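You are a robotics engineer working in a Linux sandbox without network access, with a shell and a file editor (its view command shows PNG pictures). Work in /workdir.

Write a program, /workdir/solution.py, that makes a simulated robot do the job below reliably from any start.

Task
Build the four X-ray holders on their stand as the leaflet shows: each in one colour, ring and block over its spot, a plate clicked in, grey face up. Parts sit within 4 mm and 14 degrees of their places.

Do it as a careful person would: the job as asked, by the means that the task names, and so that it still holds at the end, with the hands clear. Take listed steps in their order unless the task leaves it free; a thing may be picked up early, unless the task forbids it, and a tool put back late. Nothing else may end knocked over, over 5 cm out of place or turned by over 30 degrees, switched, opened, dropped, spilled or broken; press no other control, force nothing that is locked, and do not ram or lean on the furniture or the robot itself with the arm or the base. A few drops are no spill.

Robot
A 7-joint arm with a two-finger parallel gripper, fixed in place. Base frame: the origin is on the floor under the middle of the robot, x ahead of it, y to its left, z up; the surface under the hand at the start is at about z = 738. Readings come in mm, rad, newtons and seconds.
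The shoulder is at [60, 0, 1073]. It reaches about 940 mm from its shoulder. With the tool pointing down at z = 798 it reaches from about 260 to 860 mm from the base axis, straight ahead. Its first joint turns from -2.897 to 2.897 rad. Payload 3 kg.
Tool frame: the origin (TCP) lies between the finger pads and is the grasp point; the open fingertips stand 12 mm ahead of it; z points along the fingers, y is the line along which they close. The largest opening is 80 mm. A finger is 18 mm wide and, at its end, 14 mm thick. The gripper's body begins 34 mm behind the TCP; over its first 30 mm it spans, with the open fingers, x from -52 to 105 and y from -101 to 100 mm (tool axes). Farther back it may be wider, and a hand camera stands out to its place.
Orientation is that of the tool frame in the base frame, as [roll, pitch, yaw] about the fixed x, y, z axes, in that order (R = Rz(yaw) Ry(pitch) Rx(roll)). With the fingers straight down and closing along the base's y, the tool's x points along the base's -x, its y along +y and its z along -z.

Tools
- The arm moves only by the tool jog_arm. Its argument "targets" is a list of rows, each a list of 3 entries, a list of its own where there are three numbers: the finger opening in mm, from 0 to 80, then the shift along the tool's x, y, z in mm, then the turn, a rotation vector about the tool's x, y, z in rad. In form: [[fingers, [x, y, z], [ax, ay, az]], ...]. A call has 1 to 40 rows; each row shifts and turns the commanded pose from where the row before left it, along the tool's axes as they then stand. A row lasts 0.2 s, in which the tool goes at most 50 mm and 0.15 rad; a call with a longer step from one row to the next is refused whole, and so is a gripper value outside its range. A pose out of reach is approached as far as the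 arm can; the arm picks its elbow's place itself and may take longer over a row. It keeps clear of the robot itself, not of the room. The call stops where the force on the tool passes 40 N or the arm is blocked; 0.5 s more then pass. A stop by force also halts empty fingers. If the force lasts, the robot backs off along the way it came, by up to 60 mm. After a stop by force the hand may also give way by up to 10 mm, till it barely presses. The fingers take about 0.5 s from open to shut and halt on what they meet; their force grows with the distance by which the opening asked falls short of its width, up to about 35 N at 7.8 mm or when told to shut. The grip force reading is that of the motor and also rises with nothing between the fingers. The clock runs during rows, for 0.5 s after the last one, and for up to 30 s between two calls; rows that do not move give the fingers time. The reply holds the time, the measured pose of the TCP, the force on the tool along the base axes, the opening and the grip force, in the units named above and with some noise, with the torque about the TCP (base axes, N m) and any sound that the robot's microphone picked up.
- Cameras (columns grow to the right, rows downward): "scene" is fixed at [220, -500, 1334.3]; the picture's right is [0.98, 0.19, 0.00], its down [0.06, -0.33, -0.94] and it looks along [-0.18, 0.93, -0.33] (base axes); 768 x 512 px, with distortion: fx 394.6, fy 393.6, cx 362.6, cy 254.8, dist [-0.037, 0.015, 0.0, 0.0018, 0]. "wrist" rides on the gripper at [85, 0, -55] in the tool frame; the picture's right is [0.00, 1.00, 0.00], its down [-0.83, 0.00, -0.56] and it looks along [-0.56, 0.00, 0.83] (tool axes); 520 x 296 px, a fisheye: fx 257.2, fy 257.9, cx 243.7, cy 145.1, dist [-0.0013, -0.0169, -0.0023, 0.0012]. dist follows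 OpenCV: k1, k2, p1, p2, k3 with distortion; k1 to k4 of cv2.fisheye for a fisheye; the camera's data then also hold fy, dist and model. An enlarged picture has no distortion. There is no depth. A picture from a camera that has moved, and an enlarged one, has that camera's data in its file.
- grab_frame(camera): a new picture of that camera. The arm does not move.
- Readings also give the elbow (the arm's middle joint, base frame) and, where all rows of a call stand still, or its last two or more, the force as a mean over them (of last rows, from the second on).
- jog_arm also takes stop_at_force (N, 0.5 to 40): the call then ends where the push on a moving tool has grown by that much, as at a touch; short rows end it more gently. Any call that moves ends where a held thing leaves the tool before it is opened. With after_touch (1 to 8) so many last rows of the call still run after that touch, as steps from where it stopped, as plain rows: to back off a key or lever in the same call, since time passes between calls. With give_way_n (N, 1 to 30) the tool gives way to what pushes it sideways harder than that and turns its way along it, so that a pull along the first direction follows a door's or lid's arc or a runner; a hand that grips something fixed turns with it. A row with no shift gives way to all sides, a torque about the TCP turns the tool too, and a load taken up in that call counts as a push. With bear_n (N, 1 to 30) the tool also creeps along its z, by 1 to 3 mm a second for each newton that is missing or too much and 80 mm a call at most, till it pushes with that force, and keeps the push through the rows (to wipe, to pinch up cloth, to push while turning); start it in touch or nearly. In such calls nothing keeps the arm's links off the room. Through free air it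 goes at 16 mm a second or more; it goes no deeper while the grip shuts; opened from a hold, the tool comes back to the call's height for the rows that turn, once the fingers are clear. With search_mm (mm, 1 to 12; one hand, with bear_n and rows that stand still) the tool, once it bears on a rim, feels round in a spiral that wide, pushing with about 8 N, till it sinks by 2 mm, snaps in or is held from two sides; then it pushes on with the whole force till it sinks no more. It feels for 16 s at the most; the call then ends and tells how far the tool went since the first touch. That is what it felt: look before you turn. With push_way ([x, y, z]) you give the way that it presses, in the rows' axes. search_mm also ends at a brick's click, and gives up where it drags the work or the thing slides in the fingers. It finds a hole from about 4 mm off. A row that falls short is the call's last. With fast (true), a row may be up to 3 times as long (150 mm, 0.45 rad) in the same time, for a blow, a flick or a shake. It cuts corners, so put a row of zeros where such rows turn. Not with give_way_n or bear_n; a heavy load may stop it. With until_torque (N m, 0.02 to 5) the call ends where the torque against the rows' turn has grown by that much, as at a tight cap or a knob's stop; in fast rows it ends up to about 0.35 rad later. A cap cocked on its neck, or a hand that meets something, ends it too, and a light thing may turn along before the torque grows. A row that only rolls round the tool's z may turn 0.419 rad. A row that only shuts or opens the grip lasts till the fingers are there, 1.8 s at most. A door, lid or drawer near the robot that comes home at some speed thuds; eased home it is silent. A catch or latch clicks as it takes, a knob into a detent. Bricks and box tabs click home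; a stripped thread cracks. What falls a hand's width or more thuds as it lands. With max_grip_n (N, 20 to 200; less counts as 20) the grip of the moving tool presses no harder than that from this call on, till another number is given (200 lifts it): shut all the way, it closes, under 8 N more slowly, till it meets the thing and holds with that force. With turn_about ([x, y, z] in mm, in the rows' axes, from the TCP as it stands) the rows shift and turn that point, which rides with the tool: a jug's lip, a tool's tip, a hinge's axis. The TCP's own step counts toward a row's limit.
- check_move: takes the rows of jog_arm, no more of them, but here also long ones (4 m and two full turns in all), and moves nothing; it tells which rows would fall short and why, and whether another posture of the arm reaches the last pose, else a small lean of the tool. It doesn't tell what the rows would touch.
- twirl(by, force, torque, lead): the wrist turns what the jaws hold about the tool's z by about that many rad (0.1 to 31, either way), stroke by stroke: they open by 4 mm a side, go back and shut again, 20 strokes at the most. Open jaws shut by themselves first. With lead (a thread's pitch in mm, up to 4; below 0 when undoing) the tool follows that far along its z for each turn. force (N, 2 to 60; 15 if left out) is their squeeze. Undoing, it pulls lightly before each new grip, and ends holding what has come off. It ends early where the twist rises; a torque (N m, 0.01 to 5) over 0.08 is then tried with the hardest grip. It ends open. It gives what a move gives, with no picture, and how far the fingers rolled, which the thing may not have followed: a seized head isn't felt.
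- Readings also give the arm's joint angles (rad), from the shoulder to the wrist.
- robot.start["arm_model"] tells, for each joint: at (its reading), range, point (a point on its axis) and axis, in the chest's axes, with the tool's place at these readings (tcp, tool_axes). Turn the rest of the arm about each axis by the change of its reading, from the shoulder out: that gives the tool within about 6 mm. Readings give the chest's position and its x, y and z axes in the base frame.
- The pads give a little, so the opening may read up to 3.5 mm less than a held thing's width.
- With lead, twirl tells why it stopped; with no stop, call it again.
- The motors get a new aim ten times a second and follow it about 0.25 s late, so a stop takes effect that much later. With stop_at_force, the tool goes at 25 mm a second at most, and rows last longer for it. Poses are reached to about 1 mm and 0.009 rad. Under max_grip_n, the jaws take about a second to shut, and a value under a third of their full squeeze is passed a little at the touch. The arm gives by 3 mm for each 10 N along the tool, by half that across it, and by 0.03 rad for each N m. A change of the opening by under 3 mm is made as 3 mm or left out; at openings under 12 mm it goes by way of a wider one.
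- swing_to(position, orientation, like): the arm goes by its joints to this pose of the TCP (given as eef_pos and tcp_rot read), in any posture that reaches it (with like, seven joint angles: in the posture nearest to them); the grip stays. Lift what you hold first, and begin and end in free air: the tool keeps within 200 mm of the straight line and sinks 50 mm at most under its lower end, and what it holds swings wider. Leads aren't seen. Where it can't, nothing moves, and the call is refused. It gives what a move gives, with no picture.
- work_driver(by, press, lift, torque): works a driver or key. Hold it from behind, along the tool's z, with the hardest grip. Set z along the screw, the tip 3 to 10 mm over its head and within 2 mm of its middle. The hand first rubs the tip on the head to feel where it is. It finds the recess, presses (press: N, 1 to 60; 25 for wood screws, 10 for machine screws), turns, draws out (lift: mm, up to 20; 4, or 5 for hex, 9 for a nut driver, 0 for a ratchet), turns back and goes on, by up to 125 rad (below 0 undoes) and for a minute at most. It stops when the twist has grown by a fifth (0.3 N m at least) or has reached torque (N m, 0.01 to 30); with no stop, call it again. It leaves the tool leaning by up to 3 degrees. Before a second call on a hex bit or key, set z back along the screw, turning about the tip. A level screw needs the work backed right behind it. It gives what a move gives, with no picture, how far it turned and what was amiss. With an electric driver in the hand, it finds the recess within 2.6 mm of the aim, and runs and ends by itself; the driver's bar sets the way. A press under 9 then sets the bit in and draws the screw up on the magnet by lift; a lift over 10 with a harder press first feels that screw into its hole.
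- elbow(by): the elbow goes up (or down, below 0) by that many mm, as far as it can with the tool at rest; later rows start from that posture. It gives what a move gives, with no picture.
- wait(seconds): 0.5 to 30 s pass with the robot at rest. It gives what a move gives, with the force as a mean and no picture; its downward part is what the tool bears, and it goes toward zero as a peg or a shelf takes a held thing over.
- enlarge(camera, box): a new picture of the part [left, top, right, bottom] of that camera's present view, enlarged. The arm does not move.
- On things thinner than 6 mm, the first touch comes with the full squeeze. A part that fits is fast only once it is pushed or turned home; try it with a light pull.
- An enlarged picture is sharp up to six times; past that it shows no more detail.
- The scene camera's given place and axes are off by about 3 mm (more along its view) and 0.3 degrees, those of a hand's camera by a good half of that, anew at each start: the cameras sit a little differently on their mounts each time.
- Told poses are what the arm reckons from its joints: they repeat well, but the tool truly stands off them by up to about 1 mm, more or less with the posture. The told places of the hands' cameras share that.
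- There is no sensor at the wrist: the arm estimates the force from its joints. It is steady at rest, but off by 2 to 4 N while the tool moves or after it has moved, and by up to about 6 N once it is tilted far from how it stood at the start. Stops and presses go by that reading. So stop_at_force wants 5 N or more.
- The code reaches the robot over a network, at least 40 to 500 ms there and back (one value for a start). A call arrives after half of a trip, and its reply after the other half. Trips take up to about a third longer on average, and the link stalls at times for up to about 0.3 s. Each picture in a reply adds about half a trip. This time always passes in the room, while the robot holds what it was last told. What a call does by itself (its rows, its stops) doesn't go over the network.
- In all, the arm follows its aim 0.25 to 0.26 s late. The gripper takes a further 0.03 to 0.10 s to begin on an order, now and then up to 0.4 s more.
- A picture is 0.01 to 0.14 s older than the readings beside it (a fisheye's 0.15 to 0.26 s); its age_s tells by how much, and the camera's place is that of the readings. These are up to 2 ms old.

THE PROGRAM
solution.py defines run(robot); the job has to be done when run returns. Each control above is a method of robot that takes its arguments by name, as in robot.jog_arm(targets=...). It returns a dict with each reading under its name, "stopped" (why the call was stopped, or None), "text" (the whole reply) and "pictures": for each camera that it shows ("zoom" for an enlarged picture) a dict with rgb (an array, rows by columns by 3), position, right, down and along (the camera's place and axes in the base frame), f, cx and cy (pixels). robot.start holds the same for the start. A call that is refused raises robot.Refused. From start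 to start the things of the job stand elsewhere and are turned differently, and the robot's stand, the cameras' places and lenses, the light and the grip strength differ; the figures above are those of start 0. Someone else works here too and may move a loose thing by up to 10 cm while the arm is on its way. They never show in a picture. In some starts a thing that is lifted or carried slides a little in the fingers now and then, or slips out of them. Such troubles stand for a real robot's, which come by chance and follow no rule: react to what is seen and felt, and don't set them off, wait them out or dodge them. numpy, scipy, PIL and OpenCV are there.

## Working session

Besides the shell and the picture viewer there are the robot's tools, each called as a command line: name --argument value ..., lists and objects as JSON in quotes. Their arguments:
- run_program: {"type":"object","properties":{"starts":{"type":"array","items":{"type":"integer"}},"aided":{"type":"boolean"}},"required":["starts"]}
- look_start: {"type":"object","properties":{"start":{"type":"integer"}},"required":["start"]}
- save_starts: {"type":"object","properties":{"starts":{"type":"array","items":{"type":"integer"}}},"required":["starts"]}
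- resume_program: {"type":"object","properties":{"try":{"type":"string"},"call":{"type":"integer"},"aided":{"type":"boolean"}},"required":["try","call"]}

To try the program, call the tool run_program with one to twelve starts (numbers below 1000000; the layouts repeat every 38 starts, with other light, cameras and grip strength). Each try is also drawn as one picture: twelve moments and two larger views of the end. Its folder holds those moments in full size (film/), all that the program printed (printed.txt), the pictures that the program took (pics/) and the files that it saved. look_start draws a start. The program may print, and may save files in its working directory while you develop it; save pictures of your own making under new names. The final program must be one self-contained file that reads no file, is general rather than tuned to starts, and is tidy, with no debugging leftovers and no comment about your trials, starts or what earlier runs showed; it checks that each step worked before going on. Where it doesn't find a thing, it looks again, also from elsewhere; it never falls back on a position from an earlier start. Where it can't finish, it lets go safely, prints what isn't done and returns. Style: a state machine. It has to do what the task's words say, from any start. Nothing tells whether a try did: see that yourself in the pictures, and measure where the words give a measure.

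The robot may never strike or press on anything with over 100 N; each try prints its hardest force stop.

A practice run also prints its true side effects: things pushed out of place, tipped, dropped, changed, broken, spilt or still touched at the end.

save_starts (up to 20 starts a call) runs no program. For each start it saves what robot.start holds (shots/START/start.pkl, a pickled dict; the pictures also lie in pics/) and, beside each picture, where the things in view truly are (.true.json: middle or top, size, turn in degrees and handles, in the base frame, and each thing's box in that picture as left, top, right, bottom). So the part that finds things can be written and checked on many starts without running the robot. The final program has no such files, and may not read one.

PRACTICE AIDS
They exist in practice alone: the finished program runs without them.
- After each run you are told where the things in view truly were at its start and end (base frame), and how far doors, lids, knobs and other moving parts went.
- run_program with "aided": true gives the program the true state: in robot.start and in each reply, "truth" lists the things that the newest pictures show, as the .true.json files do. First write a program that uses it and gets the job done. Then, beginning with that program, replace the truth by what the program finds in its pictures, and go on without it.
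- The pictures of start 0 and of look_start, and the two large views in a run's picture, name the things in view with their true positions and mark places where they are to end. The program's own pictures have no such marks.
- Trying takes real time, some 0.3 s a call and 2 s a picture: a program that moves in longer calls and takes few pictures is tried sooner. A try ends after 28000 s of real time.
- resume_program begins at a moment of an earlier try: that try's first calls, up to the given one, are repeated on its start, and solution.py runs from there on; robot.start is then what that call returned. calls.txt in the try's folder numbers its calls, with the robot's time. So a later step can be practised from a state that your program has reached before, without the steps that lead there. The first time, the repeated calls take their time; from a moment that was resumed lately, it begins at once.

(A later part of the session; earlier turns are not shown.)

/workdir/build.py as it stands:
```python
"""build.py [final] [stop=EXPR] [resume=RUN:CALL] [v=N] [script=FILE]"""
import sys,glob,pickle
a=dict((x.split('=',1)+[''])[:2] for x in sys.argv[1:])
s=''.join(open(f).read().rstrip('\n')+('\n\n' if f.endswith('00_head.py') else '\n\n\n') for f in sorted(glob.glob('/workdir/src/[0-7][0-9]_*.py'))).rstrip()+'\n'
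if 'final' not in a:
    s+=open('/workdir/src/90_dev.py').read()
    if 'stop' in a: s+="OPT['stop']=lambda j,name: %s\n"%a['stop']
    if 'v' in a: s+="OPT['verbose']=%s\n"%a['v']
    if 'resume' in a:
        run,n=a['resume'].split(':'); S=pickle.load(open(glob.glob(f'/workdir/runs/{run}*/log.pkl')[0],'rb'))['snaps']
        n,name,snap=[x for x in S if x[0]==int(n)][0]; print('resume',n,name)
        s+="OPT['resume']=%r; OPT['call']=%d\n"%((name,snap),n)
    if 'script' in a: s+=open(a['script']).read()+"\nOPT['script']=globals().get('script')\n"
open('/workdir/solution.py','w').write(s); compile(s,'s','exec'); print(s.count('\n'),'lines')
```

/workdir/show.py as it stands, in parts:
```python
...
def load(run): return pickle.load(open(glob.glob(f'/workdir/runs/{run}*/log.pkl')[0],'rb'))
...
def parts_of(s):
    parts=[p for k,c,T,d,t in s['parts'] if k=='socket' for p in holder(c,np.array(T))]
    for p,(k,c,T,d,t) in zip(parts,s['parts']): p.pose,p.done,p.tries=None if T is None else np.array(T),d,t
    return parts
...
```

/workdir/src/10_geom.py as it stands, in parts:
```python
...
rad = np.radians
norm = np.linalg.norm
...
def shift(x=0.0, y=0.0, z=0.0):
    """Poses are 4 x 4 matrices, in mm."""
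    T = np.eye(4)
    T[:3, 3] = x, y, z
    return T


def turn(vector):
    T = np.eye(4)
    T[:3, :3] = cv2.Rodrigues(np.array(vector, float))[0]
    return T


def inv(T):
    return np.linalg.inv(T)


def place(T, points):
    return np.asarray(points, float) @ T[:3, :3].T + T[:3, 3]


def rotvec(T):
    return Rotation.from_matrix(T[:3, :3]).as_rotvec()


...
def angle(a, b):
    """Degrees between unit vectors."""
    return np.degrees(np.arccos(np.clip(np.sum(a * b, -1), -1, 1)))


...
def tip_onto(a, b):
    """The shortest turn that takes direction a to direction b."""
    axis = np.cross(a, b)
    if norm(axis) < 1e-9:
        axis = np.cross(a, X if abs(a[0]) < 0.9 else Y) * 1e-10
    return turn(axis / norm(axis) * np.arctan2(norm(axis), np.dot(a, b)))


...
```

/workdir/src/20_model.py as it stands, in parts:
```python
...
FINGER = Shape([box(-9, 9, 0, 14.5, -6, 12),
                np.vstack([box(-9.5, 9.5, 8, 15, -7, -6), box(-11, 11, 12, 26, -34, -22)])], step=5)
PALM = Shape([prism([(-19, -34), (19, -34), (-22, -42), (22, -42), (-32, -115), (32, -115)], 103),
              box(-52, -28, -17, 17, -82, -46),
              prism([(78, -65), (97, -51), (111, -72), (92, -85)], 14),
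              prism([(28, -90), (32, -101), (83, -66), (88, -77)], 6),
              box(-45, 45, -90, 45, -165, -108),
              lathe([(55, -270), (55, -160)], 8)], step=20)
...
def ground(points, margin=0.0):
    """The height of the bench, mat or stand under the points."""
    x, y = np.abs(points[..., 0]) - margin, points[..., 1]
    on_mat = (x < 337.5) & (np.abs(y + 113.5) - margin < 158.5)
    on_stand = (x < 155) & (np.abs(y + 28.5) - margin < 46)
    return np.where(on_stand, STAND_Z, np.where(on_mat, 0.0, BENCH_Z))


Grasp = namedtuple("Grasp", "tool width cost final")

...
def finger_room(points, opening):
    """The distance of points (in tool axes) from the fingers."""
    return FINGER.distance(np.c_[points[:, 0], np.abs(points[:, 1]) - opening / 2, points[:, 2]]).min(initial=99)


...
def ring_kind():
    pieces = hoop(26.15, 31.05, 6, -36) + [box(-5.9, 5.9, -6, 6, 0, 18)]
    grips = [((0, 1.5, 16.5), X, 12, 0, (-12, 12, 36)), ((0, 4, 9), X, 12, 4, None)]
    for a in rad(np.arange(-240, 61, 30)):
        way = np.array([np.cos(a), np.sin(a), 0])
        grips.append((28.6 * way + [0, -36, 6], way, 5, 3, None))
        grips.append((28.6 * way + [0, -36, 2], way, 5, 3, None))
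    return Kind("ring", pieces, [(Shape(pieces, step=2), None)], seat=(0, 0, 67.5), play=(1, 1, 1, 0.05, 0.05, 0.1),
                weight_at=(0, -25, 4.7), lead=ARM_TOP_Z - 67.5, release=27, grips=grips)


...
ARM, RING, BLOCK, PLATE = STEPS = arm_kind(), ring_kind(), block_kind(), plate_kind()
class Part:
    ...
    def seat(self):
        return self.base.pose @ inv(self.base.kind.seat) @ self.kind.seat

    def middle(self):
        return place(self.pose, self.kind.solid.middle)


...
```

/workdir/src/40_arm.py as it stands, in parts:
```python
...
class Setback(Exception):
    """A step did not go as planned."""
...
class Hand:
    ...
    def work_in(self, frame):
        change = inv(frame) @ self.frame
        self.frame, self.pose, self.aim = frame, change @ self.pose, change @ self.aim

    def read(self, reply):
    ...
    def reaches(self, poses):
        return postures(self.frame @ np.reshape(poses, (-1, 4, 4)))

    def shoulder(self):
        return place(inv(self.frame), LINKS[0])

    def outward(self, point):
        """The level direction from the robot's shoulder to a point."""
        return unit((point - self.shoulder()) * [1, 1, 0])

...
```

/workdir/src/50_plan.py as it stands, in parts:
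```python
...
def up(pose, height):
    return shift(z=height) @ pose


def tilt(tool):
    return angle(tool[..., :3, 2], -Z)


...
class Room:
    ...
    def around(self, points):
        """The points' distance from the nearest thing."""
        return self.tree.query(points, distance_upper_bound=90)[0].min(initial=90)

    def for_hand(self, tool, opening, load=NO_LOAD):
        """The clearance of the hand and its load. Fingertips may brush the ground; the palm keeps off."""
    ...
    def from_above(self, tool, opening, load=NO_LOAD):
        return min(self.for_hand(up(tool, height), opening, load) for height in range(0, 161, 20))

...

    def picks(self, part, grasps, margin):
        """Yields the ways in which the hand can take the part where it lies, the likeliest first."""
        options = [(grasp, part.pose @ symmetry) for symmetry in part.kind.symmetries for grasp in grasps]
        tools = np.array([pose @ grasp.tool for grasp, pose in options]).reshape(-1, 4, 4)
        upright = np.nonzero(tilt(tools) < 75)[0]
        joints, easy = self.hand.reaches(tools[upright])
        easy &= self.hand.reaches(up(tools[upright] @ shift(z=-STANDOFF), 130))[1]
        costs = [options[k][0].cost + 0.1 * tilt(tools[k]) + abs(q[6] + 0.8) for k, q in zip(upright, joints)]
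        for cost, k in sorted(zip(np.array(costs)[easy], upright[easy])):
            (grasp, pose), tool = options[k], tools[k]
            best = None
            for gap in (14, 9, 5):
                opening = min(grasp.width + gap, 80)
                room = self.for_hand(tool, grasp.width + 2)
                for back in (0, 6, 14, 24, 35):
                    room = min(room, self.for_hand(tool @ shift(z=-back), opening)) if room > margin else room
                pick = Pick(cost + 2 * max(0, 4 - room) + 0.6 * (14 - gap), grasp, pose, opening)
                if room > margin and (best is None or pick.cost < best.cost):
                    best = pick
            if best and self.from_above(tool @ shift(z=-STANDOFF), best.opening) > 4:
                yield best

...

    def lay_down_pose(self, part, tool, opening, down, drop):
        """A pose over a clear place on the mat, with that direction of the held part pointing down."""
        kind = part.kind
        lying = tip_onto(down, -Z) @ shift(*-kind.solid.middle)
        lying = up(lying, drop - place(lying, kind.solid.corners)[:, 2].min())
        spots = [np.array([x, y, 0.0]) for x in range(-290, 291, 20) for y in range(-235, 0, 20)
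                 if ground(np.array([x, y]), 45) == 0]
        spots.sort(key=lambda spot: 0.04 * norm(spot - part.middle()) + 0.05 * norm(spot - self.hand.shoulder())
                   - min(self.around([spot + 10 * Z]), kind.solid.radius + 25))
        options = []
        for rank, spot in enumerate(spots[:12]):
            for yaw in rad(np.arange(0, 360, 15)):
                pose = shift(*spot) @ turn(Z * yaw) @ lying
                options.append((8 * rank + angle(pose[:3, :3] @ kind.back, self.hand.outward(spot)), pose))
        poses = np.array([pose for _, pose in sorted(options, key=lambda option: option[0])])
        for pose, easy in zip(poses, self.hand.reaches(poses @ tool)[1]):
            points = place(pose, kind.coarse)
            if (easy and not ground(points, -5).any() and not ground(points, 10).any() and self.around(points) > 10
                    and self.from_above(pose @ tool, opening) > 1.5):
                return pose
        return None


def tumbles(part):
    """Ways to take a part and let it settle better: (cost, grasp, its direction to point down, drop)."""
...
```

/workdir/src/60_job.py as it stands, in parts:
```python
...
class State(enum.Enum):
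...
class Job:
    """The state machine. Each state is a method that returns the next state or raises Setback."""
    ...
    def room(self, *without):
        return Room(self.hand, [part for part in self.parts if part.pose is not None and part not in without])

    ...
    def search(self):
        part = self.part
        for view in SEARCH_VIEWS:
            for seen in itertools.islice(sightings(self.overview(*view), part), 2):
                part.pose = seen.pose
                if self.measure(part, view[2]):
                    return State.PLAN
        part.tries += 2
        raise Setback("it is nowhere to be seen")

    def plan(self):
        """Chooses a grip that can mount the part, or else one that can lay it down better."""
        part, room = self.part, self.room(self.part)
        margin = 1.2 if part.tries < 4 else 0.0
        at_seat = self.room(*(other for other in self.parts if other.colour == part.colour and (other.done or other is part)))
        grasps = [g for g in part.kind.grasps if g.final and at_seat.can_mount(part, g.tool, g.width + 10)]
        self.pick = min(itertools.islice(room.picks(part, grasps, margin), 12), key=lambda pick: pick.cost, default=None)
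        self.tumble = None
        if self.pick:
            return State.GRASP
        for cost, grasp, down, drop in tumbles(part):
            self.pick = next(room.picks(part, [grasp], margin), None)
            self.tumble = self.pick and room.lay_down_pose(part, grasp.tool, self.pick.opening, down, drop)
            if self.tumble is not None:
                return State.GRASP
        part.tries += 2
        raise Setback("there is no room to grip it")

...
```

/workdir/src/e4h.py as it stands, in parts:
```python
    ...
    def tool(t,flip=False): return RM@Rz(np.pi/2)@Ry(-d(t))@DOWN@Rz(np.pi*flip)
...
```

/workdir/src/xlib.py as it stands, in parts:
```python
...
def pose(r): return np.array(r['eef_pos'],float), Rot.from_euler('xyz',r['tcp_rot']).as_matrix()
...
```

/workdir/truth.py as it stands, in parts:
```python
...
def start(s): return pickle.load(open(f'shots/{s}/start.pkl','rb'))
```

```bash
cd /workdir && cut -c1-190 runs/010_start0/printed.txt | sed -n 1,150p | grep -v "^    fit.*pics \[[678]\] "
cat >> show.py <<'EOF'
class FakeRobot:
    Refused=RuntimeError
    def __init__(s): s.start=start(0)
def job_at(run,n,name=None):
    S=[x for x in load(run)['snaps'] if x[0]==n and name in (None,x[1])][0][2]
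    j=Job(FakeRobot()); j.hand.work_in(np.array(S['frame'])); j.hand.mount=np.array(S['mount']); j.hand.aim=j.hand.pose=np.array(S['aim'])
    j.parts=parts_of(S); j.part=None if S['part'] is None else j.parts[S['part']]; j.held=None if S['held'] is None else np.array(S['held'])
    return j
def fmt(T): return '%s r%s' % (T[:3, 3].round(2), np.degrees(rotvec(T)).round(1))
EOF
cat > tmp/t.py <<'EOF'
from show import *
j=job_at('010',199,'PLAN'); part=j.part
at=j.room(*(o for o in j.parts if o.colour==part.colour and (o.done or o is part)))
for g in part.kind.grasps:
    if g.final:
        T=up(part.seat()@g.tool,27)
        print(round(g.cost,1),g.tool[:3,2].round(2),round(at.from_above(T,22),1),j.hand.reaches(T)[1], j.hand.reaches(part.pose@g.tool)[1],j.hand.reaches(up(part.pose@g.tool@shift(z=-45),130))[1],round(j.room(part).for_hand(part.pose@g.tool,26),1))
EOF
./py tmp/t.py
```

```text
FIND_STAND  calls 0-4 t4 cpu 0.1
CALIBRATE  calls 4-16 t21 cpu 0.5
    fit teal stand pics [2] x1 share 0.99 n408 [-1.68  0.69  1.86] r[0.  0.  0.2]
SURVEY  calls 16-25 t32 cpu 23.0
    fit teal arm pics [6, 7, 8] x1 share 0.91 n306 [ -50.23 -132.66   -0.74] r[ 0.1  0.2 -0. ]
    fit orange arm pics [6, 7, 8] x3 share 0.82 n296 [ -49.9  -207.89   -0.5 ] r[ 0.1 -0.3 -0. ]
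    fit purple arm pics [6, 7, 8] x1 share 0.91 n322 [-114.97 -132.85   -0.78] r[0. 0. 0.]
    fit green arm pics [6, 7, 8] x1 share 0.90 n275 [-115.12 -207.65   -0.67] r[0.1 0.  0. ]
    fit teal ring pics [6, 7, 8] x1 share 0.86 n330 [208.4   11.58   0.96] r[ 0.2 -1.  -0.6]
    fit orange ring pics [6, 7, 8] x11 share 0.66 n321 [-294.55   47.4     2.11] r[-0.2 -1.   6.5]
    fit purple ring pics [6, 7, 8] x4 share 0.75 n206 [375.66 -61.83  -0.84] r[ -16.3    4.8 -133. ]
    fit green ring pics [6, 7, 8] x2 share 0.85 n403 [-249.16  -99.87   -0.32] r[  0.3   0.4 125.2]
    fit teal block pics [6, 7, 8] x5 share 0.81 n272 [ 292.28 -229.36    7.7 ] r[ 44.6 147.9 -58.9]
    fit orange block pics [6, 7, 8] x1 share 0.93 n526 [ 171.56 -144.51    2.69] r[25.3 18.5 70.5]
    fit purple block pics [6, 7, 8] x8 share 0.86 n565 [-226.08 -178.55    1.53] r[28.9  0.9  3.3]
    fit green block pics [6, 7, 8] x1 share 0.84 n271 [-283.86 -170.72    4.14] r[ 26.1 -11.7 -41. ]
    fit label plate pics [6, 7, 8] x4 share 1.00 n308 [  40.28 -212.63   10.26] r[0. 0. 0.]
LOCATE the orange holder's arm calls 25-31 t63 cpu 0.2
    fit orange arm pics [9, 10] x1 share 0.99 n332 [ -49.86 -208.24   -0.33] r[ 0.1  0.  -0. ]
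    TRUTH [ -48.6 -208.5   61.3] tilt 0 mine [ -49.8 -208.3   62.2]
PLAN the orange holder's arm calls 31-31 t63 cpu 1.8
    pick cost 2.6 opening 18 tilt 18 pad [  0.   0. 112.] dir [ 0.    0.31 -0.95] tumble False
GRASP the orange holder's arm calls 31-37 t75 cpu 0.1
    fit orange arm pics [11] x1 share 0.99 n166 [ -49.77 -208.46   -0.44] r[0.1 0.1 0. ]
ALIGN the orange holder's arm calls 37-47 t87 cpu 0.3
    fit orange arm pics [12] x1 share 0.99 n178 [-39.19   1.25  71.97] r[0.6 0.1 0.2]
    fit orange arm pics [13] x1 share 0.99 n178 [-38.91   0.61  58.26] r[ 0.6 -0.1  0.4]
    held vs grasp [ 0.16  1.51 -0.12] r[1.3 0.  0.5] seat [-39.   0.  14.] r[0. 0. 0.] now [-38.5    0.12  51.15] r[ 0.5 -0.1  0.4]
    TRUTH [-37.7  -0.7 113.3] tilt 1 mine [-38.6  -0.4 113.7]
    #48 jog_arm t89.9 at [-38.9  -0.6 128.4] F[ 1.5 -2.1  2.1] w4.0  
    #49 jog_arm t91.3 at [-38.8  -0.9 126.2] F[0.9 2.2 1.1] w13.9  
    #50 jog_arm t92.4 at [-38.6  -1.2 156.3] F[ 1.9 -0.2  0.7] w13.9  
INSERT the orange holder's arm calls 47-50 t92 cpu 0.0
VERIFY the orange holder's arm calls 50-57 t102 cpu 0.3
    fit orange arm pics [14, 15] x1 share 0.96 n311 [-38.83   0.1   13.93] r[-0.4  0.2 -0. ]
    TRUTH [-37.7  -0.7  75.3] tilt 1 mine [-38.6   0.5  76.4]
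LOCATE the green holder's arm calls 57-63 t111 cpu 0.3
    fit green arm pics [16, 17] x1 share 0.98 n331 [-114.9  -208.19   -0.44] r[0.  0.1 0. ]
    TRUTH [-114.4 -208.9   61.3] tilt 0 mine [-114.8 -208.2   62.1]
PLAN the green holder's arm calls 63-63 t111 cpu 2.2
    pick cost 2.8 opening 18 tilt 18 pad [  0.   0. 112.] dir [ 0.    0.31 -0.95] tumble False
GRASP the green holder's arm calls 63-69 t123 cpu 0.1
    fit green arm pics [18] x1 share 0.99 n174 [-114.74 -208.33   -0.5 ] r[-0.   0.1  0. ]
ALIGN the green holder's arm calls 69-79 t136 cpu 0.4
    fit green arm pics [19] x1 share 0.98 n177 [117.11  -0.08  71.48] r[-0.4 -0.   0.2]
    fit green arm pics [20] x1 share 0.98 n177 [116.95   1.41  58.09] r[0.6 0.1 0.3]
    held vs grasp [ 0.2   0.42 -0.14] r[-0.   0.   0.3] seat [117.   0.  14.] r[0. 0. 0.] now [116.96   0.15  51.88] r[0.5 0.1 0.3]
    TRUTH [118.6  -0.7 114.4] tilt 0 mine [117.1  -0.4 114.4]
    #80 jog_arm t138.6 at [117.1  -2.1 128.4] F[1.5 0.2 3.5] w4.0  
    #81 jog_arm t140.0 at [116.9  -2.1 126.2] F[ 2.   0.8 -0.2] w13.9  
    #82 jog_arm t141.0 at [117.   -2.1 155.8] F[2.1 1.5 0. ] w13.9  
INSERT the green holder's arm calls 79-82 t141 cpu 0.0
VERIFY the green holder's arm calls 82-89 t150 cpu 0.3
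    fit green arm pics [21, 22] x1 share 0.92 n311 [117.1    0.01  13.94] r[ 0.1  0.2 -0. ]
    TRUTH [118.6  -0.7  75.4] tilt 0 mine [117.3  -0.1  76.4]
LOCATE the purple holder's arm calls 89-95 t160 cpu 0.3
    fit purple arm pics [23, 24] x1 share 0.97 n331 [-114.65 -133.48   -0.49] r[-0.1  0.1  0. ]
    TRUTH [-114.  -134.    61.3] tilt 0 mine [-114.6 -133.4   62. ]
PLAN the purple holder's arm calls 95-95 t160 cpu 2.2
    pick cost 2.7 opening 18 tilt 18 pad [  0.   0. 112.] dir [ 0.    0.31 -0.95] tumble False
GRASP the purple holder's arm calls 95-101 t172 cpu 0.1
    fit purple arm pics [25] x1 share 0.95 n174 [-114.73 -133.47   -0.33] r[-0.2  0.   0. ]
ALIGN the purple holder's arm calls 101-111 t182 cpu 0.3
    fit purple arm pics [26] x1 share 0.96 n180 [39.21 -0.17 71.44] r[-0.2 -0.1  0.1]
    fit purple arm pics [27] x1 share 0.99 n180 [38.95  0.81 58.1 ] r[ 0.6 -0.1  0.1]
    held vs grasp [ 0.23  1.17 -0.11] r[ 0.7 -0.   0.1] seat [39.  0. 14.] r[0. 0. 0.] now [39.68 -0.04 51.89] r[ 0.6 -0.   0. ]
    TRUTH [ 40.8  -0.4 113.4] tilt 0 mine [ 39.7  -0.6 114.4]
    #112 jog_arm t185.2 at [ 39.2  -1.4 128.3] F[ 0.7 -0.   5.1] w4.0  
    #113 jog_arm t187.0 at [ 39.2  -1.4 128.3] F[0.9 0.8 1.1] w13.9  
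    #114 jog_arm t188.0 at [ 39.4  -1.3 156. ] F[ 0.9  1.3 -0.5] w13.9  
INSERT the purple holder's arm calls 111-114 t188 cpu 0.0
VERIFY the purple holder's arm calls 114-121 t198 cpu 0.3
    fit purple arm pics [28, 29] x1 share 0.91 n312 [39.2  -0.06 13.95] r[ 0.1  0.2 -0. ]
    TRUTH [40.1 -1.1 75.4] tilt 0 mine [39.4 -0.2 76.4]
LOCATE the teal holder's arm calls 121-127 t207 cpu 0.2
    fit teal arm pics [30, 31] x1 share 0.97 n332 [ -49.63 -133.19   -0.45] r[-0.  -0.1 -0. ]
    TRUTH [ -49.  -134.3   61.3] tilt 0 mine [ -49.7 -133.2   62.1]
PLAN the teal holder's arm calls 127-127 t207 cpu 2.2
    pick cost 2.6 opening 18 tilt 18 pad [  0.   0. 112.] dir [ 0.    0.31 -0.95] tumble False
GRASP the teal holder's arm calls 127-133 t219 cpu 0.1
    fit teal arm pics [32] x1 share 0.98 n166 [ -49.71 -133.3    -0.55] r[-0.   0.1  0. ]
ALIGN the teal holder's arm calls 133-143 t229 cpu 0.3
    fit teal arm pics [33] x1 share 0.96 n177 [-116.49   -0.42   71.53] r[-0.3 -0.1  0.2]
    fit teal arm pics [34] x1 share 0.97 n178 [-116.55    0.59   58.04] r[ 0.3 -0.1  0.4]
    held vs grasp [ 0.17  0.97 -0.71] r[0.3 0.  0.5] seat [-117.    0.   14.] r[0. 0. 0.] now [-117.19   -0.42   51.38] r[ 0.2 -0.   0.4]
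    TRUTH [-116.9   -0.3  113.3] tilt 0 mine [-117.2   -0.6  113.9]
    #144 jog_arm t232.4 at [-116.8   -1.4  128.6] F[2.1 0.6 3.4] w4.0  
    #145 jog_arm t233.8 at [-117.    -1.6  126.9] F[1.1 0.8 0.3] w13.9  
    #146 jog_arm t234.9 at [-116.9   -1.7  156.4] F[2.1 0.8 1. ] w13.9  
INSERT the teal holder's arm calls 143-146 t235 cpu 0.0
VERIFY the teal holder's arm calls 146-153 t244 cpu 0.3
    fit teal arm pics [35, 36] x1 share 0.96 n311 [-116.96   -0.1    13.95] r[0.2 0.1 0. ]
    TRUTH [-115.5   -0.3   75.3] tilt 0 mine [-116.8   -0.3   76.5]
LOCATE the green holder's ring calls 153-159 t252 cpu 0.2
    fit green ring pics [37, 38] x1 share 0.97 n413 [-249.06 -100.02   -1.06] r[  0.5  -0.3 125.2]
    TRUTH [-222.7  -82.5    8.3] tilt 0 mine [-224.1  -82.5    7.9]
PLAN the green holder's ring calls 159-159 t252 cpu 0.6
    pick cost 4.9 opening 26 tilt 18 pad [ 0.   1.5 16.5] dir [ 0.    0.31 -0.95] tumble False
GRASP the green holder's ring calls 159-165 t264 cpu 0.2
    fit green ring pics [39] x1 share 1.00 n211 [-249.04 -100.34   -0.8 ] r[  0.4  -0.2 125.3]
ALIGN the green holder's ring calls 165-175 t276 cpu 0.3
    fit green ring pics [40] x1 share 0.93 n190 [117.46  -0.47 161.01] r[0.6 0.3 0.7]
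    fit green ring pics [41] x1 share 0.94 n191 [117.69  -0.   147.23] r[0.2 0.3 0.1]
    held vs grasp [-0.24 -0.32  0.45] r[0.4 0.2 0.4] seat [117.27  -0.11  67.44] r[ 0.1  0.2 -0. ] now [116.82   0.47 140.25] r[0.1 0.3 0.2]
    TRUTH [117.  -30.4 149.4] tilt 1 mine [117.  -30.  149.2]
    #176 jog_arm t279.4 at [117.4   1.2 110.5] F[1.6 1.5 0.1] w11.5  
    #177 jog_arm t280.8 at [117.4   1.2 110.5] F[2.  1.5 0.2] w21.4  
    #178 jog_arm t281.9 at [117.6   1.8 140.2] F[ 1.8  1.3 -0.5] w21.4  
INSERT the green holder's ring calls 175-178 t282 cpu 0.0
VERIFY the green holder's ring calls 178-185 t292 cpu 0.3
    fit green arm pics [42, 43] x1 share 0.93 n195 [117.07  -0.16  13.95] r[ 0.6  0.1 -0. ]
    fit green ring pics [42, 43] x1 share 0.96 n415 [117.21  -0.3   66.96] r[ 2.9  0.1 -0.2]
    TRUTH [118.4 -31.9  73.4] tilt 3 mine [117.1 -31.2  74.4]
LOCATE the purple holder's ring calls 185-191 t300 cpu 0.2
    fit purple ring pics [44, 45] x1 share 0.94 n404 [379.87 -57.12  -8.93] r[ -14.1    6.1 -132. ]
    TRUTH [360.2 -37.3   4.4] tilt 12 mine [359.9 -36.5   4.6]
PLAN the purple holder's ring calls 191-191 t300 cpu 2.9
PLAN, the purple holder's ring: there is no room to grip it
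RECOVER the purple holder's ring calls 191-193 t306 cpu 0.0
LOCATE the teal holder's ring calls 193-199 t313 cpu 0.3
    fit teal ring pics [46, 47] x1 share 0.97 n432 [208.33  12.15  -0.4 ] r[ 0.1 -0.1  0. ]
    TRUTH [209.  -19.6   8.4] tilt 0 mine [208.3 -18.3   8.5]
PLAN the teal holder's ring calls 199-199 t313 cpu 3.6
PLAN, the teal holder's ring: there is no room to grip it
STOPPED by dev
frame [654.2726, 530.9609, 748.6494, 0.0, 0.0, -0.7806] mount [1.4808, 0.7815, -0.6846, 0.0006, 0.0007, -0.0003]
7.2 [ 0.   -0.21 -0.98] 6.7 [False] [False] [False] -7.2
11.2 [ 0.   -0.21 -0.98] 8.7 [False] [False] [False] -6.9
15.2 [ 0.   -0.21 -0.98] 10.7 [False] [False] [False] -6.4
19.2 [ 0.   -0.21 -0.98] 12.7 [False] [False] [False] -6.0
5.4 [ 0.   -0.1  -0.99] 6.1 [False] [False] [False] -12.5
9.4 [ 0.   -0.1  -0.99] 8.1 [False] [False] [False] -12.3
13.4 [ 0.   -0.1  -0.99] 10.1 [False] [False] [False] -11.9
17.4 [ 0.   -0.1  -0.99] 12.1 [False] [False] [False] -11.7
3.6 [ 0.  0. -1.] 5.9 [ True] [False] [False] -19.5
7.6 [ 0.  0. -1.] 7.9 [ True] [False] [False] -19.2
11.6 [ 0.  0. -1.] 9.9 [ True] [False] [False] -19.0
15.6 [ 0.  0. -1.] 11.9 [ True] [False] [False] -18.7
5.8 [ 0.    0.1  -0.99] 7.9 [ True] [False] [False] -21.0
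9.8 [ 0.    0.1  -0.99] 9.9 [ True] [False] [False] -21.0
13.8 [ 0.    0.1  -0.99] 11.9 [ True] [False] [False] -21.0
4.0 [ 0.    0.21 -0.98] 8.3 [ True] [False] [ True] -21.0
8.0 [ 0.    0.21 -0.98] 10.3 [ True] [False] [ True] -21.0
12.0 [ 0.    0.21 -0.98] 12.3 [ True] [False] [ True] -21.0
1.8 [ 0.    0.31 -0.95] 6.9 [ True] [False] [ True] -24.2
5.8 [ 0.    0.31 -0.95] 8.9 [ True] [False] [ True] -23.9
9.8 [ 0.    0.31 -0.95] 10.9 [ True] [ True] [ True] -22.7
13.8 [ 0.    0.31 -0.95] 12.9 [ True] [ True] [ True] -21.0
3.6 [ 0.    0.41 -0.91] 7.9 [ True] [ True] [ True] -26.6
7.6 [ 0.    0.41 -0.91] 9.9 [ True] [ True] [ True] -25.7
11.6 [ 0.    0.41 -0.91] 11.9 [ True] [ True] [ True] -24.6
15.6 [ 0.    0.41 -0.91] 13.9 [ True] [ True] [ True] -23.1
5.4 [ 0.    0.5  -0.87] 9.1 [ True] [ True] [ True] -27.4
9.4 [ 0.    0.5  -0.87] 11.1 [ True] [ True] [ True] -27.1
13.4 [ 0.    0.5  -0.87] 13.1 [ True] [ True] [ True] -26.7
17.4 [ 0.    0.5  -0.87] 15.1 [ True] [ True] [ True] -25.4
7.2 [ 0.    0.59 -0.81] 10.6 [ True] [ True] [ True] -27.3
11.2 [ 0.    0.59 -0.81] 12.6 [ True] [ True] [ True] -27.0
15.2 [ 0.    0.59 -0.81] 14.6 [ True] [ True] [ True] -26.8
19.2 [ 0.    0.59 -0.81] 16.6 [ True] [ True] [ True] -26.5
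```

```bash
cd /workdir && cat > tmp/t.py <<'EOF'
from show import *
for n in (191,199):
    j=job_at('010',n,'PLAN'); part=j.part; room=j.room(part); k=0
    print(j.hand.shoulder())
    for cost,g,down,drop in tumbles(part):
        pick=next(room.picks(part,[g],1.2),None)
        if pick:
            T=room.lay_down_pose(part,g.tool,pick.opening,down,drop)
            print(round(cost,1),place(g.tool,3*Z).round(1),g.tool[:3,2].round(2),down.round(2),round(drop,1),round(pick.cost,1),T is not None and fmt(T)); k+=1
            if k>4: break
    print(k)
EOF
./py tmp/t.py
```

```text
[ -48.63 -795.43  324.35]
0
[ -48.63 -795.43  324.35]
0
```

```bash
cd /workdir && cat > tmp/t.py <<'EOF'
from show import *
for n in (191,199):
    j=job_at('010',n,'PLAN'); part=j.part; room=j.room(part); k=0
    for g in part.kind.grasps:
        T=part.pose@g.tool
        if tilt(T)<50:
            q,e=j.hand.reaches(T); q2,e2=j.hand.reaches(up(T@shift(z=-45),130))
            r=room.for_hand(T,g.width+9)
            if r>0: print(place(g.tool,3*Z).round(1),g.tool[:3,2].round(2),g.tool[:3,1].round(1),int(tilt(T)),e,e2,q[0],round(r,1))
    print()
EOF
./py tmp/t.py | awk 'NR%3==0' | head -90
```

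```text
[ 0.   3.1 20.2] [ 0.   -0.41 -0.91] [-1.  0.  0.] 33 [False] [False] [0.09 1.69 0.45 0.1  0.1  1.43 1.62] 5.5
[ 0.   2.1 18.4] [ 0.   -0.31 -0.95] [-1.  0.  0.] 28 [False] [False] [0.12 1.68 0.37 0.1  0.08 1.43 1.65] 5.0
[ 0.   1.5 16.5] [ 0.   -0.21 -0.98] [-1.  0.  0.] 22 [False] [False] [0.15 1.67 0.29 0.1  0.06 1.44 1.68] 3.7
[ 0.   2.7 22.4] [ 0.   -0.21 -0.98] [-1.  0.  0.] 22 [False] [False] [0.14 1.66 0.29 0.1  0.06 1.45 1.68] 9.2
[ 0.   1.9 20.5] [ 0.   -0.1  -0.99] [-1.  0.  0.] 17 [False] [False] [0.17 1.65 0.22 0.1  0.04 1.46 1.71] 8.1
[ 0.   1.5 18.5] [ 0.  0. -1.] [-1.  0.  0.] 12 [False] [False] [0.2  1.65 0.14 0.1  0.03 1.47 1.73] 6.9
[ 0.   1.3 18.5] [ 0.    0.1  -0.99] [-1.  0.  0.] 8 [False] [False] [0.24 1.64 0.06 0.1  0.01 1.49 1.75] 7.8
[ 0.   1.1 18.5] [ 0.    0.21 -0.98] [-1.  0.  0.] 8 [False] [False] [ 0.27  1.64 -0.02  0.1  -0.    1.51  1.78] 7.8
[ 0.   1.5 16.5] [ 0.    0.31 -0.95] [-1.  0.  0.] 12 [False] [False] [ 0.3   1.64 -0.09  0.1  -0.02  1.53  1.79] 5.0
[ 0.  -0.4 22.2] [ 0.    0.31 -0.95] [-1.  0.  0.] 12 [False] [False] [ 0.3   1.63 -0.09  0.1  -0.02  1.53  1.79] 10.8
[ 0.  -0.1 20.2] [ 0.    0.41 -0.91] [-1.  0.  0.] 17 [False] [False] [ 0.33  1.64 -0.17  0.1  -0.03  1.55  1.81] 8.1
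[ 0.   0.5 18.2] [ 0.    0.5  -0.87] [-1.  0.  0.] 22 [False] [False] [ 0.36  1.65 -0.25  0.1  -0.04  1.58  1.82] 5.5
[ 0.   1.5 16.5] [ 0.    0.59 -0.81] [-1.  0.  0.] 28 [False] [False] [ 0.39  1.66 -0.32  0.1  -0.05  1.6   1.83] 3.2
[ 0.  -2.  21.4] [ 0.    0.59 -0.81] [-1.  0.  0.] 28 [False] [False] [ 0.39  1.65 -0.32  0.1  -0.05  1.61  1.83] 8.5
[ 0.   0.  17.8] [ 0.    0.74 -0.67] [1. 0. 0.] 39 [False] [False] [ 0.45  1.68 -0.46  0.1  -0.08  1.66 -1.3 ] 4.2
[ 0.   1.5 16.5] [ 0.    0.67 -0.74] [1. 0. 0.] 33 [False] [False] [ 0.42  1.67 -0.39  0.1  -0.07  1.63 -1.3 ] 2.9
[ 0.  -2.5 21. ] [ 0.    0.67 -0.74] [1. 0. 0.] 33 [False] [False] [ 0.42  1.66 -0.39  0.1  -0.07  1.64 -1.3 ] 7.8
[ 0.  -0.9 19.7] [ 0.    0.59 -0.81] [1. 0. 0.] 28 [False] [False] [ 0.39  1.65 -0.32  0.1  -0.06  1.61 -1.31] 6.7
[ 0.   0.5 18.2] [ 0.    0.5  -0.87] [1. 0. 0.] 22 [False] [False] [ 0.36  1.65 -0.24  0.1  -0.04  1.58 -1.32] 5.5
[ 0.   1.5 16.5] [ 0.    0.41 -0.91] [1. 0. 0.] 17 [False] [False] [ 0.33  1.64 -0.17  0.1  -0.03  1.55 -1.33] 4.3
[ 0.  -0.9 22. ] [ 0.    0.41 -0.91] [1. 0. 0.] 17 [False] [False] [ 0.33  1.64 -0.17  0.1  -0.03  1.56 -1.33] 10.0
[ 0.   0.3 20.3] [ 0.    0.31 -0.95] [1. 0. 0.] 12 [False] [False] [ 0.3   1.64 -0.09  0.1  -0.02  1.53 -1.35] 8.9
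[ 0.   0.7 20.4] [ 0.    0.21 -0.98] [1. 0. 0.] 8 [False] [False] [ 0.27  1.64 -0.02  0.1  -0.    1.51 -1.37] 9.8
[ 0.   1.1 20.5] [ 0.    0.1  -0.99] [1. 0. 0.] 8 [False] [False] [ 0.23  1.64  0.06  0.1   0.01  1.49 -1.39] 9.8
[ 0.   1.5 18.5] [ 0.  0. -1.] [1. 0. 0.] 12 [False] [False] [ 0.2   1.65  0.14  0.1   0.03  1.47 -1.41] 6.9
[ 0.   1.5 16.5] [ 0.   -0.1  -0.99] [1. 0. 0.] 17 [False] [False] [ 0.18  1.66  0.22  0.1   0.04  1.45 -1.44] 4.3
[ 0.   2.1 22.5] [ 0.   -0.1  -0.99] [1. 0. 0.] 17 [False] [False] [ 0.17  1.65  0.22  0.1   0.04  1.46 -1.44] 10.0
[ 0.   2.3 20.4] [ 0.   -0.21 -0.98] [1. 0. 0.] 22 [False] [False] [ 0.15  1.66  0.29  0.1   0.06  1.44 -1.46] 7.4
[ 0.   2.1 18.4] [ 0.   -0.31 -0.95] [1. 0. 0.] 28 [False] [False] [ 0.12  1.68  0.37  0.1   0.08  1.43 -1.49] 5.0
[ 0.   1.5 16.5] [ 0.   -0.41 -0.91] [1. 0. 0.] 33 [False] [False] [ 0.09  1.7   0.45  0.1   0.1   1.42 -1.52] 2.9
[ 0.   3.9 22. ] [ 0.   -0.41 -0.91] [1. 0. 0.] 33 [False] [False] [ 0.09  1.69  0.45  0.1   0.1   1.43 -1.52] 4.5
[ 0.   5.2 14.9] [ 0.   -0.21 -0.98] [-1.  0.  0.] 22 [False] [False] [0.14 1.67 0.29 0.1  0.06 1.44 1.67] 1.5
[ 0.  4. 15.] [ 0.  0. -1.] [-1.  0.  0.] 12 [False] [False] [0.2  1.65 0.14 0.1  0.03 1.47 1.73] 3.1
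[ 0.   3.4 15. ] [ 0.    0.1  -0.99] [-1.  0.  0.] 8 [False] [False] [0.23 1.65 0.06 0.1  0.01 1.48 1.75] 4.0
[ 0.   2.8 14.9] [ 0.    0.21 -0.98] [-1.  0.  0.] 8 [False] [False] [ 0.26  1.64 -0.02  0.1  -0.    1.5   1.77] 4.0
[ 0.   2.4 12.7] [ 0.    0.41 -0.91] [-1.  0.  0.] 17 [False] [False] [ 0.33  1.65 -0.17  0.1  -0.03  1.55  1.81] 0.4
[ 0.   0.5 13.9] [ 0.    0.59 -0.81] [-1.  0.  0.] 28 [False] [False] [ 0.39  1.66 -0.32  0.1  -0.05  1.6   1.84] 0.8
[ 0.   2.4 12.7] [ 0.    0.41 -0.91] [1. 0. 0.] 17 [False] [False] [ 0.33  1.65 -0.17  0.1  -0.03  1.55 -1.33] 0.4
[ 0.   2.1 14.7] [ 0.    0.31 -0.95] [1. 0. 0.] 12 [False] [False] [ 0.3   1.64 -0.09  0.1  -0.02  1.52 -1.35] 3.1
[ 0.   2.8 14.9] [ 0.    0.21 -0.98] [1. 0. 0.] 8 [False] [False] [ 0.26  1.64 -0.02  0.1  -0.    1.5  -1.37] 4.0
[ 0.   3.4 15. ] [ 0.    0.1  -0.99] [1. 0. 0.] 8 [False] [False] [ 0.23  1.65  0.06  0.1   0.01  1.48 -1.39] 4.0
[ 0.   4.6 15. ] [ 0.   -0.1  -0.99] [1. 0. 0.] 17 [False] [False] [ 0.17  1.66  0.22  0.1   0.04  1.45 -1.44] 2.3
[ 0.   6.4 14.5] [ 0.   -0.41 -0.91] [1. 0. 0.] 33 [False] [False] [ 0.09  1.7   0.45  0.1   0.1   1.42 -1.53] 0.1
[ 0.   2.3 18.3] [ 0.   -0.41 -0.91] [-1.  0.  0.] 23 [False] [False] [ 0.52  1.61 -0.09  0.1  -0.01  1.75 -0.29] 3.3
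[ 0.   5.2 12.8] [ 0.   -0.31 -0.95] [-1.  0.  0.] 17 [False] [False] [ 0.51  1.62 -0.07  0.1  -0.01  1.65 -0.29] 1.2
```

```bash
cd /workdir && ./py tmp/t.py | grep -v "^\[ 0\. " | head -30; cat > tmp/t2.py <<'EOF'
from show import *
import collections
print(collections.Counter((g.width) for g in RING.grasps))
pts=RING.coarse; print(len(pts))
way=X; tool=shift(28.6,-36,2); tool[:3,:3]=np.c_[np.cross(X,-Z),X,-Z]; tool=tool@shift(z=-3)
print(finger_room(place(inv(tool),pts),7),finger_room(place(inv(tool),pts),19))
EOF
./py tmp/t2.py
```

```text
Counter({12: 532})
591
-0.36071021802444747 4.025245677549584
```

```bash
cd /workdir && python3 - <<'EOF'
p='/workdir/src/20_model.py'; s=open(p).read()
s=s.replace('''        grips.append((28.6 * way + [0, -36, 6], way, 5, 3, None))
        grips.append((28.6 * way + [0, -36, 2], way, 5, 3, None))
''','''        grips += [(27.8 * way + [0, -36, z], way, 6.5, 3, None) for z in (-3, 9)]
''')
s=s.replace("((0, 4, 9), X, 12, 4, None)]","((0, 4, 9), X, 12, 4, None), ((0, 0, 17), Y, 12, 2, None)]")
open(p,'w').write(s)
EOF
cat > tmp/t.py <<'EOF'
import time; t=time.time()
from show import *
print(time.time()-t,len(RING.grasps))
for n in (191,199):
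    j=job_at('010',n,'PLAN'); part=j.part; room=j.room(part); k=0
    t=time.time()
    for cost,g,down,drop in tumbles(part):
        pick=next(room.picks(part,[g],1.2),None)
        if pick:
            T=room.lay_down_pose(part,g.tool,pick.opening,down,drop)
            print(round(time.time()-t,1),round(cost,1),place(g.tool,3*Z).round(1),g.tool[:3,2].round(2),down.round(2),round(drop,1),round(pick.cost,1),T is not None and fmt(T)); k+=1
            if k>4: break
    print(k)
EOF
./py tmp/t.py
```

```text
5.799214839935303 2936
3.7 30.8 [ 1.   0.  18.7] [-0.5   0.   -0.87] [-0.38 -0.09 -0.92] 0.0 9.3 [ 308.07 -149.49   15.26] r[ -0.8 -23.2 -29.6]
3.8 30.8 [ 1.   0.  18.7] [-0.5   0.   -0.87] [-0.38 -0.09 -0.92] 0.0 10.5 [ 308.07 -149.49   15.26] r[ -0.8 -23.2 -29.6]
6.6 38.0 [ 15.6 -59.1  12.5] [-0.43 -0.25 -0.87] [-0.23 -0.18 -0.96] 0.0 17.3 [318.07 -40.46  15.68] r[  2.4 -17.8 -59.5]
6.9 38.8 [ 2.   0.  20.5] [-0.5   0.   -0.87] [-0.38 -0.09 -0.92] 0.0 13.3 [ 308.07 -149.49   15.26] r[ -0.8 -23.2 -29.6]
7.0 38.8 [ 2.   0.  20.5] [-0.5   0.   -0.87] [-0.38 -0.09 -0.92] 0.0 14.5 [ 308.07 -149.49   15.26] r[ -0.8 -23.2 -29.6]
5
4.5 29.6 [  0.2 -63.8  11. ] [-0.1  -0.   -0.99] [-0.09 -0.26 -0.96] 0.0 12.2 False
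6.3 31.8 [ 13.7 -60.2  11. ] [ 0.09  0.05 -0.99] [-0.09 -0.26 -0.96] 0.3 12.5 False
7.2 31.8 [ 13.7 -60.2  11. ] [ 0.09  0.05 -0.99] [-0.09 -0.26 -0.96] 0.3 12.6 False
9.1 34.0 [ 13.5 -60.3  11. ] [ 0.18  0.1  -0.98] [-0.09 -0.26 -0.96] 0.7 14.8 False
11.5 37.6 [  0.4 -63.8  13. ] [-0.1  -0.   -0.99] [-0.09 -0.26 -0.96] 0.0 16.7 False
5
```

```bash
cd /workdir && python3 - <<'EOF'
p='/workdir/src/20_model.py'; s=open(p).read()
s=s.replace('Grasp = namedtuple("Grasp", "tool width cost final")','Grasp = namedtuple("Grasp", "tool width cost final tumble", defaults=[None])\nTumble = namedtuple("Tumble", "down landing drop")')
open(p,'w').write(s)
p='/workdir/src/50_plan.py'; s=open(p).read()
s=s.replace('''    def picks(self, part, grasps, margin):
        """Yields the ways in which the hand can take the part where it lies, the likeliest first."""
        options = [(grasp, part.pose @ symmetry) for symmetry in part.kind.symmetries for grasp in grasps]
''','''    def picks(self, kind, lying, grasps, margin):
        """Yields the ways in which the hand can take a part that lies at that pose, the likeliest first."""
        options = [(grasp, lying @ symmetry) for symmetry in kind.symmetries for grasp in grasps]
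''')
s=s.replace('''        joints, easy = self.hand.reaches(tools[upright])
''','''        if not len(upright):
            return
        joints, easy = self.hand.reaches(tools[upright])
''')
s=s.replace('''            best = None
            for gap in (14, 9, 5):
                opening = min(grasp.width + gap, 80)
                room = self.for_hand(tool, grasp.width + 2)
''','''            best, shut = None, self.for_hand(tool, grasp.width + 2)
            for gap in (14, 9, 5):
                opening, room = min(grasp.width + gap, 80), shut
''')
a=s.index('    def lay_down_pose')
s=s[:a]+'''    def lay_down_pose(self, part, pick, next_grasps):
        """A pose for the held part over a clear place of the mat, from which it can be taken better."""
        kind, tool, tumble = part.kind, pick.grasp.tool, pick.grasp.tumble
        held = tip_onto(tumble.down, -Z) @ shift(*-kind.solid.middle)
        landed = tip_onto(held[:3, :3] @ tumble.landing, -Z) @ held
        held, landed = (up(pose, drop - place(pose, kind.solid.corners)[:, 2].min())
                        for pose, drop in ((held, tumble.drop), (landed, 0)))
        spots = [np.array([x, y, 0.0]) for x in range(-290, 291, 20) for y in range(-230, 0, 20)]
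        spots = sorted((spot for spot in spots if ground(spot, 45) == 0), key=lambda spot: (
            0.03 * norm(spot - part.middle()) + 0.08 * norm(spot - self.hand.shoulder())
            - min(self.around([spot + 10 * Z]), kind.solid.radius + 20)))
        for spot in spots[:16]:
            places = [shift(*spot) @ turn(Z * yaw) for yaw in rad(np.arange(0, 360, 20))]
            places.sort(key=lambda at: angle((at @ landed)[:3, :3] @ kind.back, self.hand.outward(spot)))
            for at, easy in zip(places, self.hand.reaches(np.array(places) @ held @ tool)[1]):
                points = place(at @ held, kind.coarse)
                if not easy or ground(points, -3).any() or ground(points, 10).any() or self.around(points) < 10:
                    continue
                if self.from_above(at @ held @ tool, pick.grasp.width + 10) > 1.2 and (
                        angle(tumble.landing, kind.bottom) > 25 or any(self.picks(kind, at @ landed, next_grasps, 1.5))):
                    return at @ held
        return None


def tumbles(part):
    """The grips from above, each with the way to let the part go so that it settles best."""
    kind, grasps = part.kind, []
    depths = (kind.downs @ kind.solid.corners.T).max(1)
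    outcomes = 3 * angle(kind.landings, kind.bottom) + 0.7 * angle(kind.downs, kind.landings) + 300 * kind.doubts
    for grasp in kind.grasps:
        if min(tilt(part.pose @ symmetry @ grasp.tool) for symmetry in kind.symmetries) < 75:
            level = np.nonzero(kind.downs @ grasp.tool[:3, 2] > 0.3)[0]
            downs, finger = kind.downs[level], FINGER.corners + Y * (grasp.width / 2 + 5)
            fingers = (downs @ place(grasp.tool, np.vstack([finger, finger * [1, -1, 1]])).T).max(1)
            palm = (downs @ place(grasp.tool, PALM.corners).T).max(1)
            drops = np.maximum(0, np.maximum(fingers, palm + 6) - depths[level])
            costs = outcomes[level] + 1.5 * drops + 0.3 * angle(downs, grasp.tool[:3, 2])
            k = costs.argmin()
            grasps.append(grasp._replace(cost=costs[k] + 2 * grasp.cost,
                                         tumble=Tumble(downs[k], kind.landings[level[k]], drops[k])))
    return grasps


'''
open(p,'w').write(s)
p='/workdir/src/60_job.py'; s=open(p).read()
a=s.index('        self.pick = min(itertools'); b=s.index('        part.tries += 2\n        raise Setback("there is no room')
s=s[:a]+'''        picks = list(itertools.islice(room.picks(part.kind, part.pose, grasps, margin), 12))
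        if picks:
            self.pick, self.tumble = min(picks, key=lambda pick: pick.cost), None
            return State.GRASP
        for pick in itertools.islice(room.picks(part.kind, part.pose, tumbles(part), margin), 25):
            self.pick, self.tumble = pick, room.lay_down_pose(part, pick, grasps)
            if self.tumble is not None:
                return State.GRASP
'''+s[b:]
open(p,'w').write(s)
EOF
cat > tmp/t.py <<'EOF'
from show import *
for n in (191,199):
    j=job_at('010',n,'PLAN'); t=time.time(); print(j.plan()); g=j.pick.grasp
    print(round(time.time()-t,1),round(j.pick.cost,1),place(g.tool,3*Z).round(1),g.tool[:3,2].round(2),g.tumble,fmt(j.tumble))
EOF
./py tmp/t.py; python3 build.py "stop=name=='LOCATE' and j.part.kind is PLATE or j.setbacks>1" resume=010:185
```

```text
State.GRASP
0.8 24.3 [ 1.   0.  18.7] [-0.5   0.   -0.87] Tumble(down=array([-0., -0., -1.]), landing=array([-0., -0., -1.]), drop=np.float64(0.0)) [ 216.38 -214.77    0.  ] r[ -0.  -0. -60.]
State.GRASP
0.9 21.0 [  0.2 -63.8  11. ] [-0.1  -0.   -0.99] Tumble(down=array([-0., -0., -1.]), landing=array([-0., -0., -1.]), drop=np.float64(0.0)) [ 200.42 -201.37    0.  ] r[ -0.  -0. -20.]
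resume 185 CHOOSE
1468 lines
```

resume_program --try "010_start0" --call 185 --aided true

```text
start 0: the program ran to its end; ended at 412 s after 80 calls; force stops 0; side effects: holder ring teal is still touched; picture: runs/011_start0/film.png
truly, at the start (base frame, mm): teal collared arm middle [525.0, 470.0, 810.0], turned -45.0 degrees; teal aiming ring middle [789.0, 370.0, 757.0], turned -45.0 degrees; teal holder block middle [669.0, 149.0, 749.0], turned -69.0 degrees; orange collared arm middle [473.0, 417.0, 810.0], turned -45.0 degrees; orange aiming ring middle [461.0, 748.0, 757.0], turned -38.0 degrees; orange holder block middle [689.0, 277.0, 754.0], turned 27.0 degrees; purple collared arm middle [479.0, 516.0, 810.0], turned -45.0 degrees; purple aiming ring middle [884.0, 251.0, 753.0], turned -177.0 degrees; purple holder block middle [347.0, 537.0, 754.0], turned -41.0 degrees; green collared arm middle [426.0, 463.0, 810.0], turned -45.0 degrees; green aiming ring middle [438.0, 629.0, 757.0], turned 81.0 degrees; green holder block middle [300.0, 608.0, 754.0], turned -87.0 degrees; sleeved plate middle [589.0, 407.0, 758.0], turned -45.0 degrees; sleeved plate middle [533.0, 350.0, 758.0], turned -45.0 degrees; sleeved plate middle [643.0, 354.0, 758.0], turned -45.0 degrees; sleeved plate middle [586.0, 297.0, 758.0], turned -45.0 degrees
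truly, at the end (base frame, mm): teal collared arm middle [572.0, 612.0, 824.0], turned -45.0 degrees; teal aiming ring middle [549.0, 591.0, 902.0], turned -45.0 degrees; teal holder block middle [669.0, 149.0, 749.0], turned -69.0 degrees; orange collared arm middle [627.0, 557.0, 824.0], turned -45.0 degrees; orange aiming ring middle [461.0, 748.0, 757.0], turned -38.0 degrees; orange holder block middle [689.0, 277.0, 754.0], turned 27.0 degrees; purple collared arm middle [682.0, 502.0, 824.0], turned -45.0 degrees; purple aiming ring middle [660.0, 480.0, 822.0], turned -45.0 degrees; purple holder block middle [347.0, 537.0, 754.0], turned -41.0 degrees; green collared arm middle [737.0, 447.0, 824.0], turned -45.0 degrees; green aiming ring middle [716.0, 425.0, 822.0], turned -45.0 degrees; green holder block middle [300.0, 608.0, 754.0], turned -87.0 degrees; sleeved plate middle [589.0, 407.0, 758.0], turned -45.0 degrees; sleeved plate middle [533.0, 350.0, 758.0], turned -45.0 degrees; sleeved plate middle [643.0, 354.0, 758.0], turned -45.0 degrees; sleeved plate middle [586.0, 297.0, 758.0], turned -45.0 degrees
 0.9 -0.6] w11.5  
    #228 jog_arm t357.2 at [ 39.5   0.9 111.3] F[ 0.2  0.8 -0.5] w21.4  
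    #229 jog_arm t358.2 at [ 39.2   0.6 141.4] F[ 2.3  0.6 -0.5] w21.4  
INSERT the purple holder's ring calls 226-229 t358 cpu 0.0
VERIFY the purple holder's ring calls 229-236 t368 cpu 0.3
    fit purple arm pics [9, 10] x1 share 0.92 n195 [39.06 -0.16 13.96] r[ 0.6  0.1 -0. ]
    fit purple ring pics [9, 10] x1 share 0.98 n414 [39.38 -0.37 66.91] r[ 2.8  0.2 -0. ]
    TRUTH [ 39.9 -32.2  73.4] tilt 3 mine [ 39.4 -31.2  74.4]
LOCATE the teal holder's ring calls 236-242 t376 cpu 0.2
    fit teal ring pics [11, 12] x1 share 0.98 n431 [208.28  12.06  -0.41] r[ 0.2 -0.1  0. ]
    TRUTH [209.  -19.6   8.4] tilt 0 mine [208.3 -18.4   8.5]
PLAN the teal holder's ring calls 242-242 t376 cpu 0.8
    pick cost 17.4 opening 20 tilt 0 pad [ 13.9 -60.1  11. ] dir [ 0.  0. -1.] tumble [ 200.42 -201.37    0.  ] r[ -0.  -0. -20.]
GRASP the teal holder's ring calls 242-245 t381 cpu 0.1
    fit teal ring pics [13] x1 share 0.00 n212 [208.28  12.06  -0.41] r[ 0.2 -0.1  0. ]
GRASP, the teal holder's ring: it has moved
RECOVER the teal holder's ring calls 245-247 t384 cpu 0.0
LOCATE the teal holder's ring calls 247-254 t393 cpu 1.9
    fit teal ring pics [14, 15] x8 share 0.99 n187 [255.79 -36.17  -0.84] r[ 0.7  0.3 -1.2]
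    fit teal ring pics [15] x8 share 1.00 n99 [254.61 -35.01  -4.83] r[-2.  -1.4 -1.8]
    TRUTH [256.8 -67.9   8.4] tilt 0 mine [255.2 -66.7   7.8]
PLAN the teal holder's ring calls 254-254 t393 cpu 0.6
    pick cost 7.9 opening 26 tilt 19 pad [ 0.   1.5 16.5] dir [ 0.    0.31 -0.95] tumble False
GRASP the teal holder's ring calls 254-260 t405 cpu 0.1
    fit teal ring pics [16] x1 share 0.99 n211 [256.13 -36.35  -0.88] r[ 0.7  0.2 -1.2]
    #265 jog_arm t411.4 at [-117.2    3.4  172.1] F[1.5 1.5 1.9] w11.2  ['out of reach, approached as far as the arm can: row 4 (row 4: the arm is stretched; short by 3.0 mm and 0.087 rad)']
ALIGN the teal holder's ring calls 260-265 t411 cpu 0.4
    fit teal ring pics [17] x2 share 0.96 n209 [-116.83    5.08  156.13] r[24.7  0.1 -0.5]
    held vs grasp [ 0.5   5.11 -4.47] r[24.5 -0.2 -0.3] seat [-116.86   -0.3    67.45] r[0.2 0.1 0. ] now [-116.86    0.02  148.14] r[ 5.6  0.1 -0. ]
    TRUTH [-117.1  -31.4  153.3] tilt 7 mine [-116.9  -31.2  154.1]
ALIGN, the teal holder's ring: the arm stopped on its way
STOPPED by dev
frame [654.2726, 530.9609, 748.6494, 0.0, 0.0, -0.7806] mount [1.4808, 0.7815, -0.6846, 0.0006, 0.0007, -0.0003]
```

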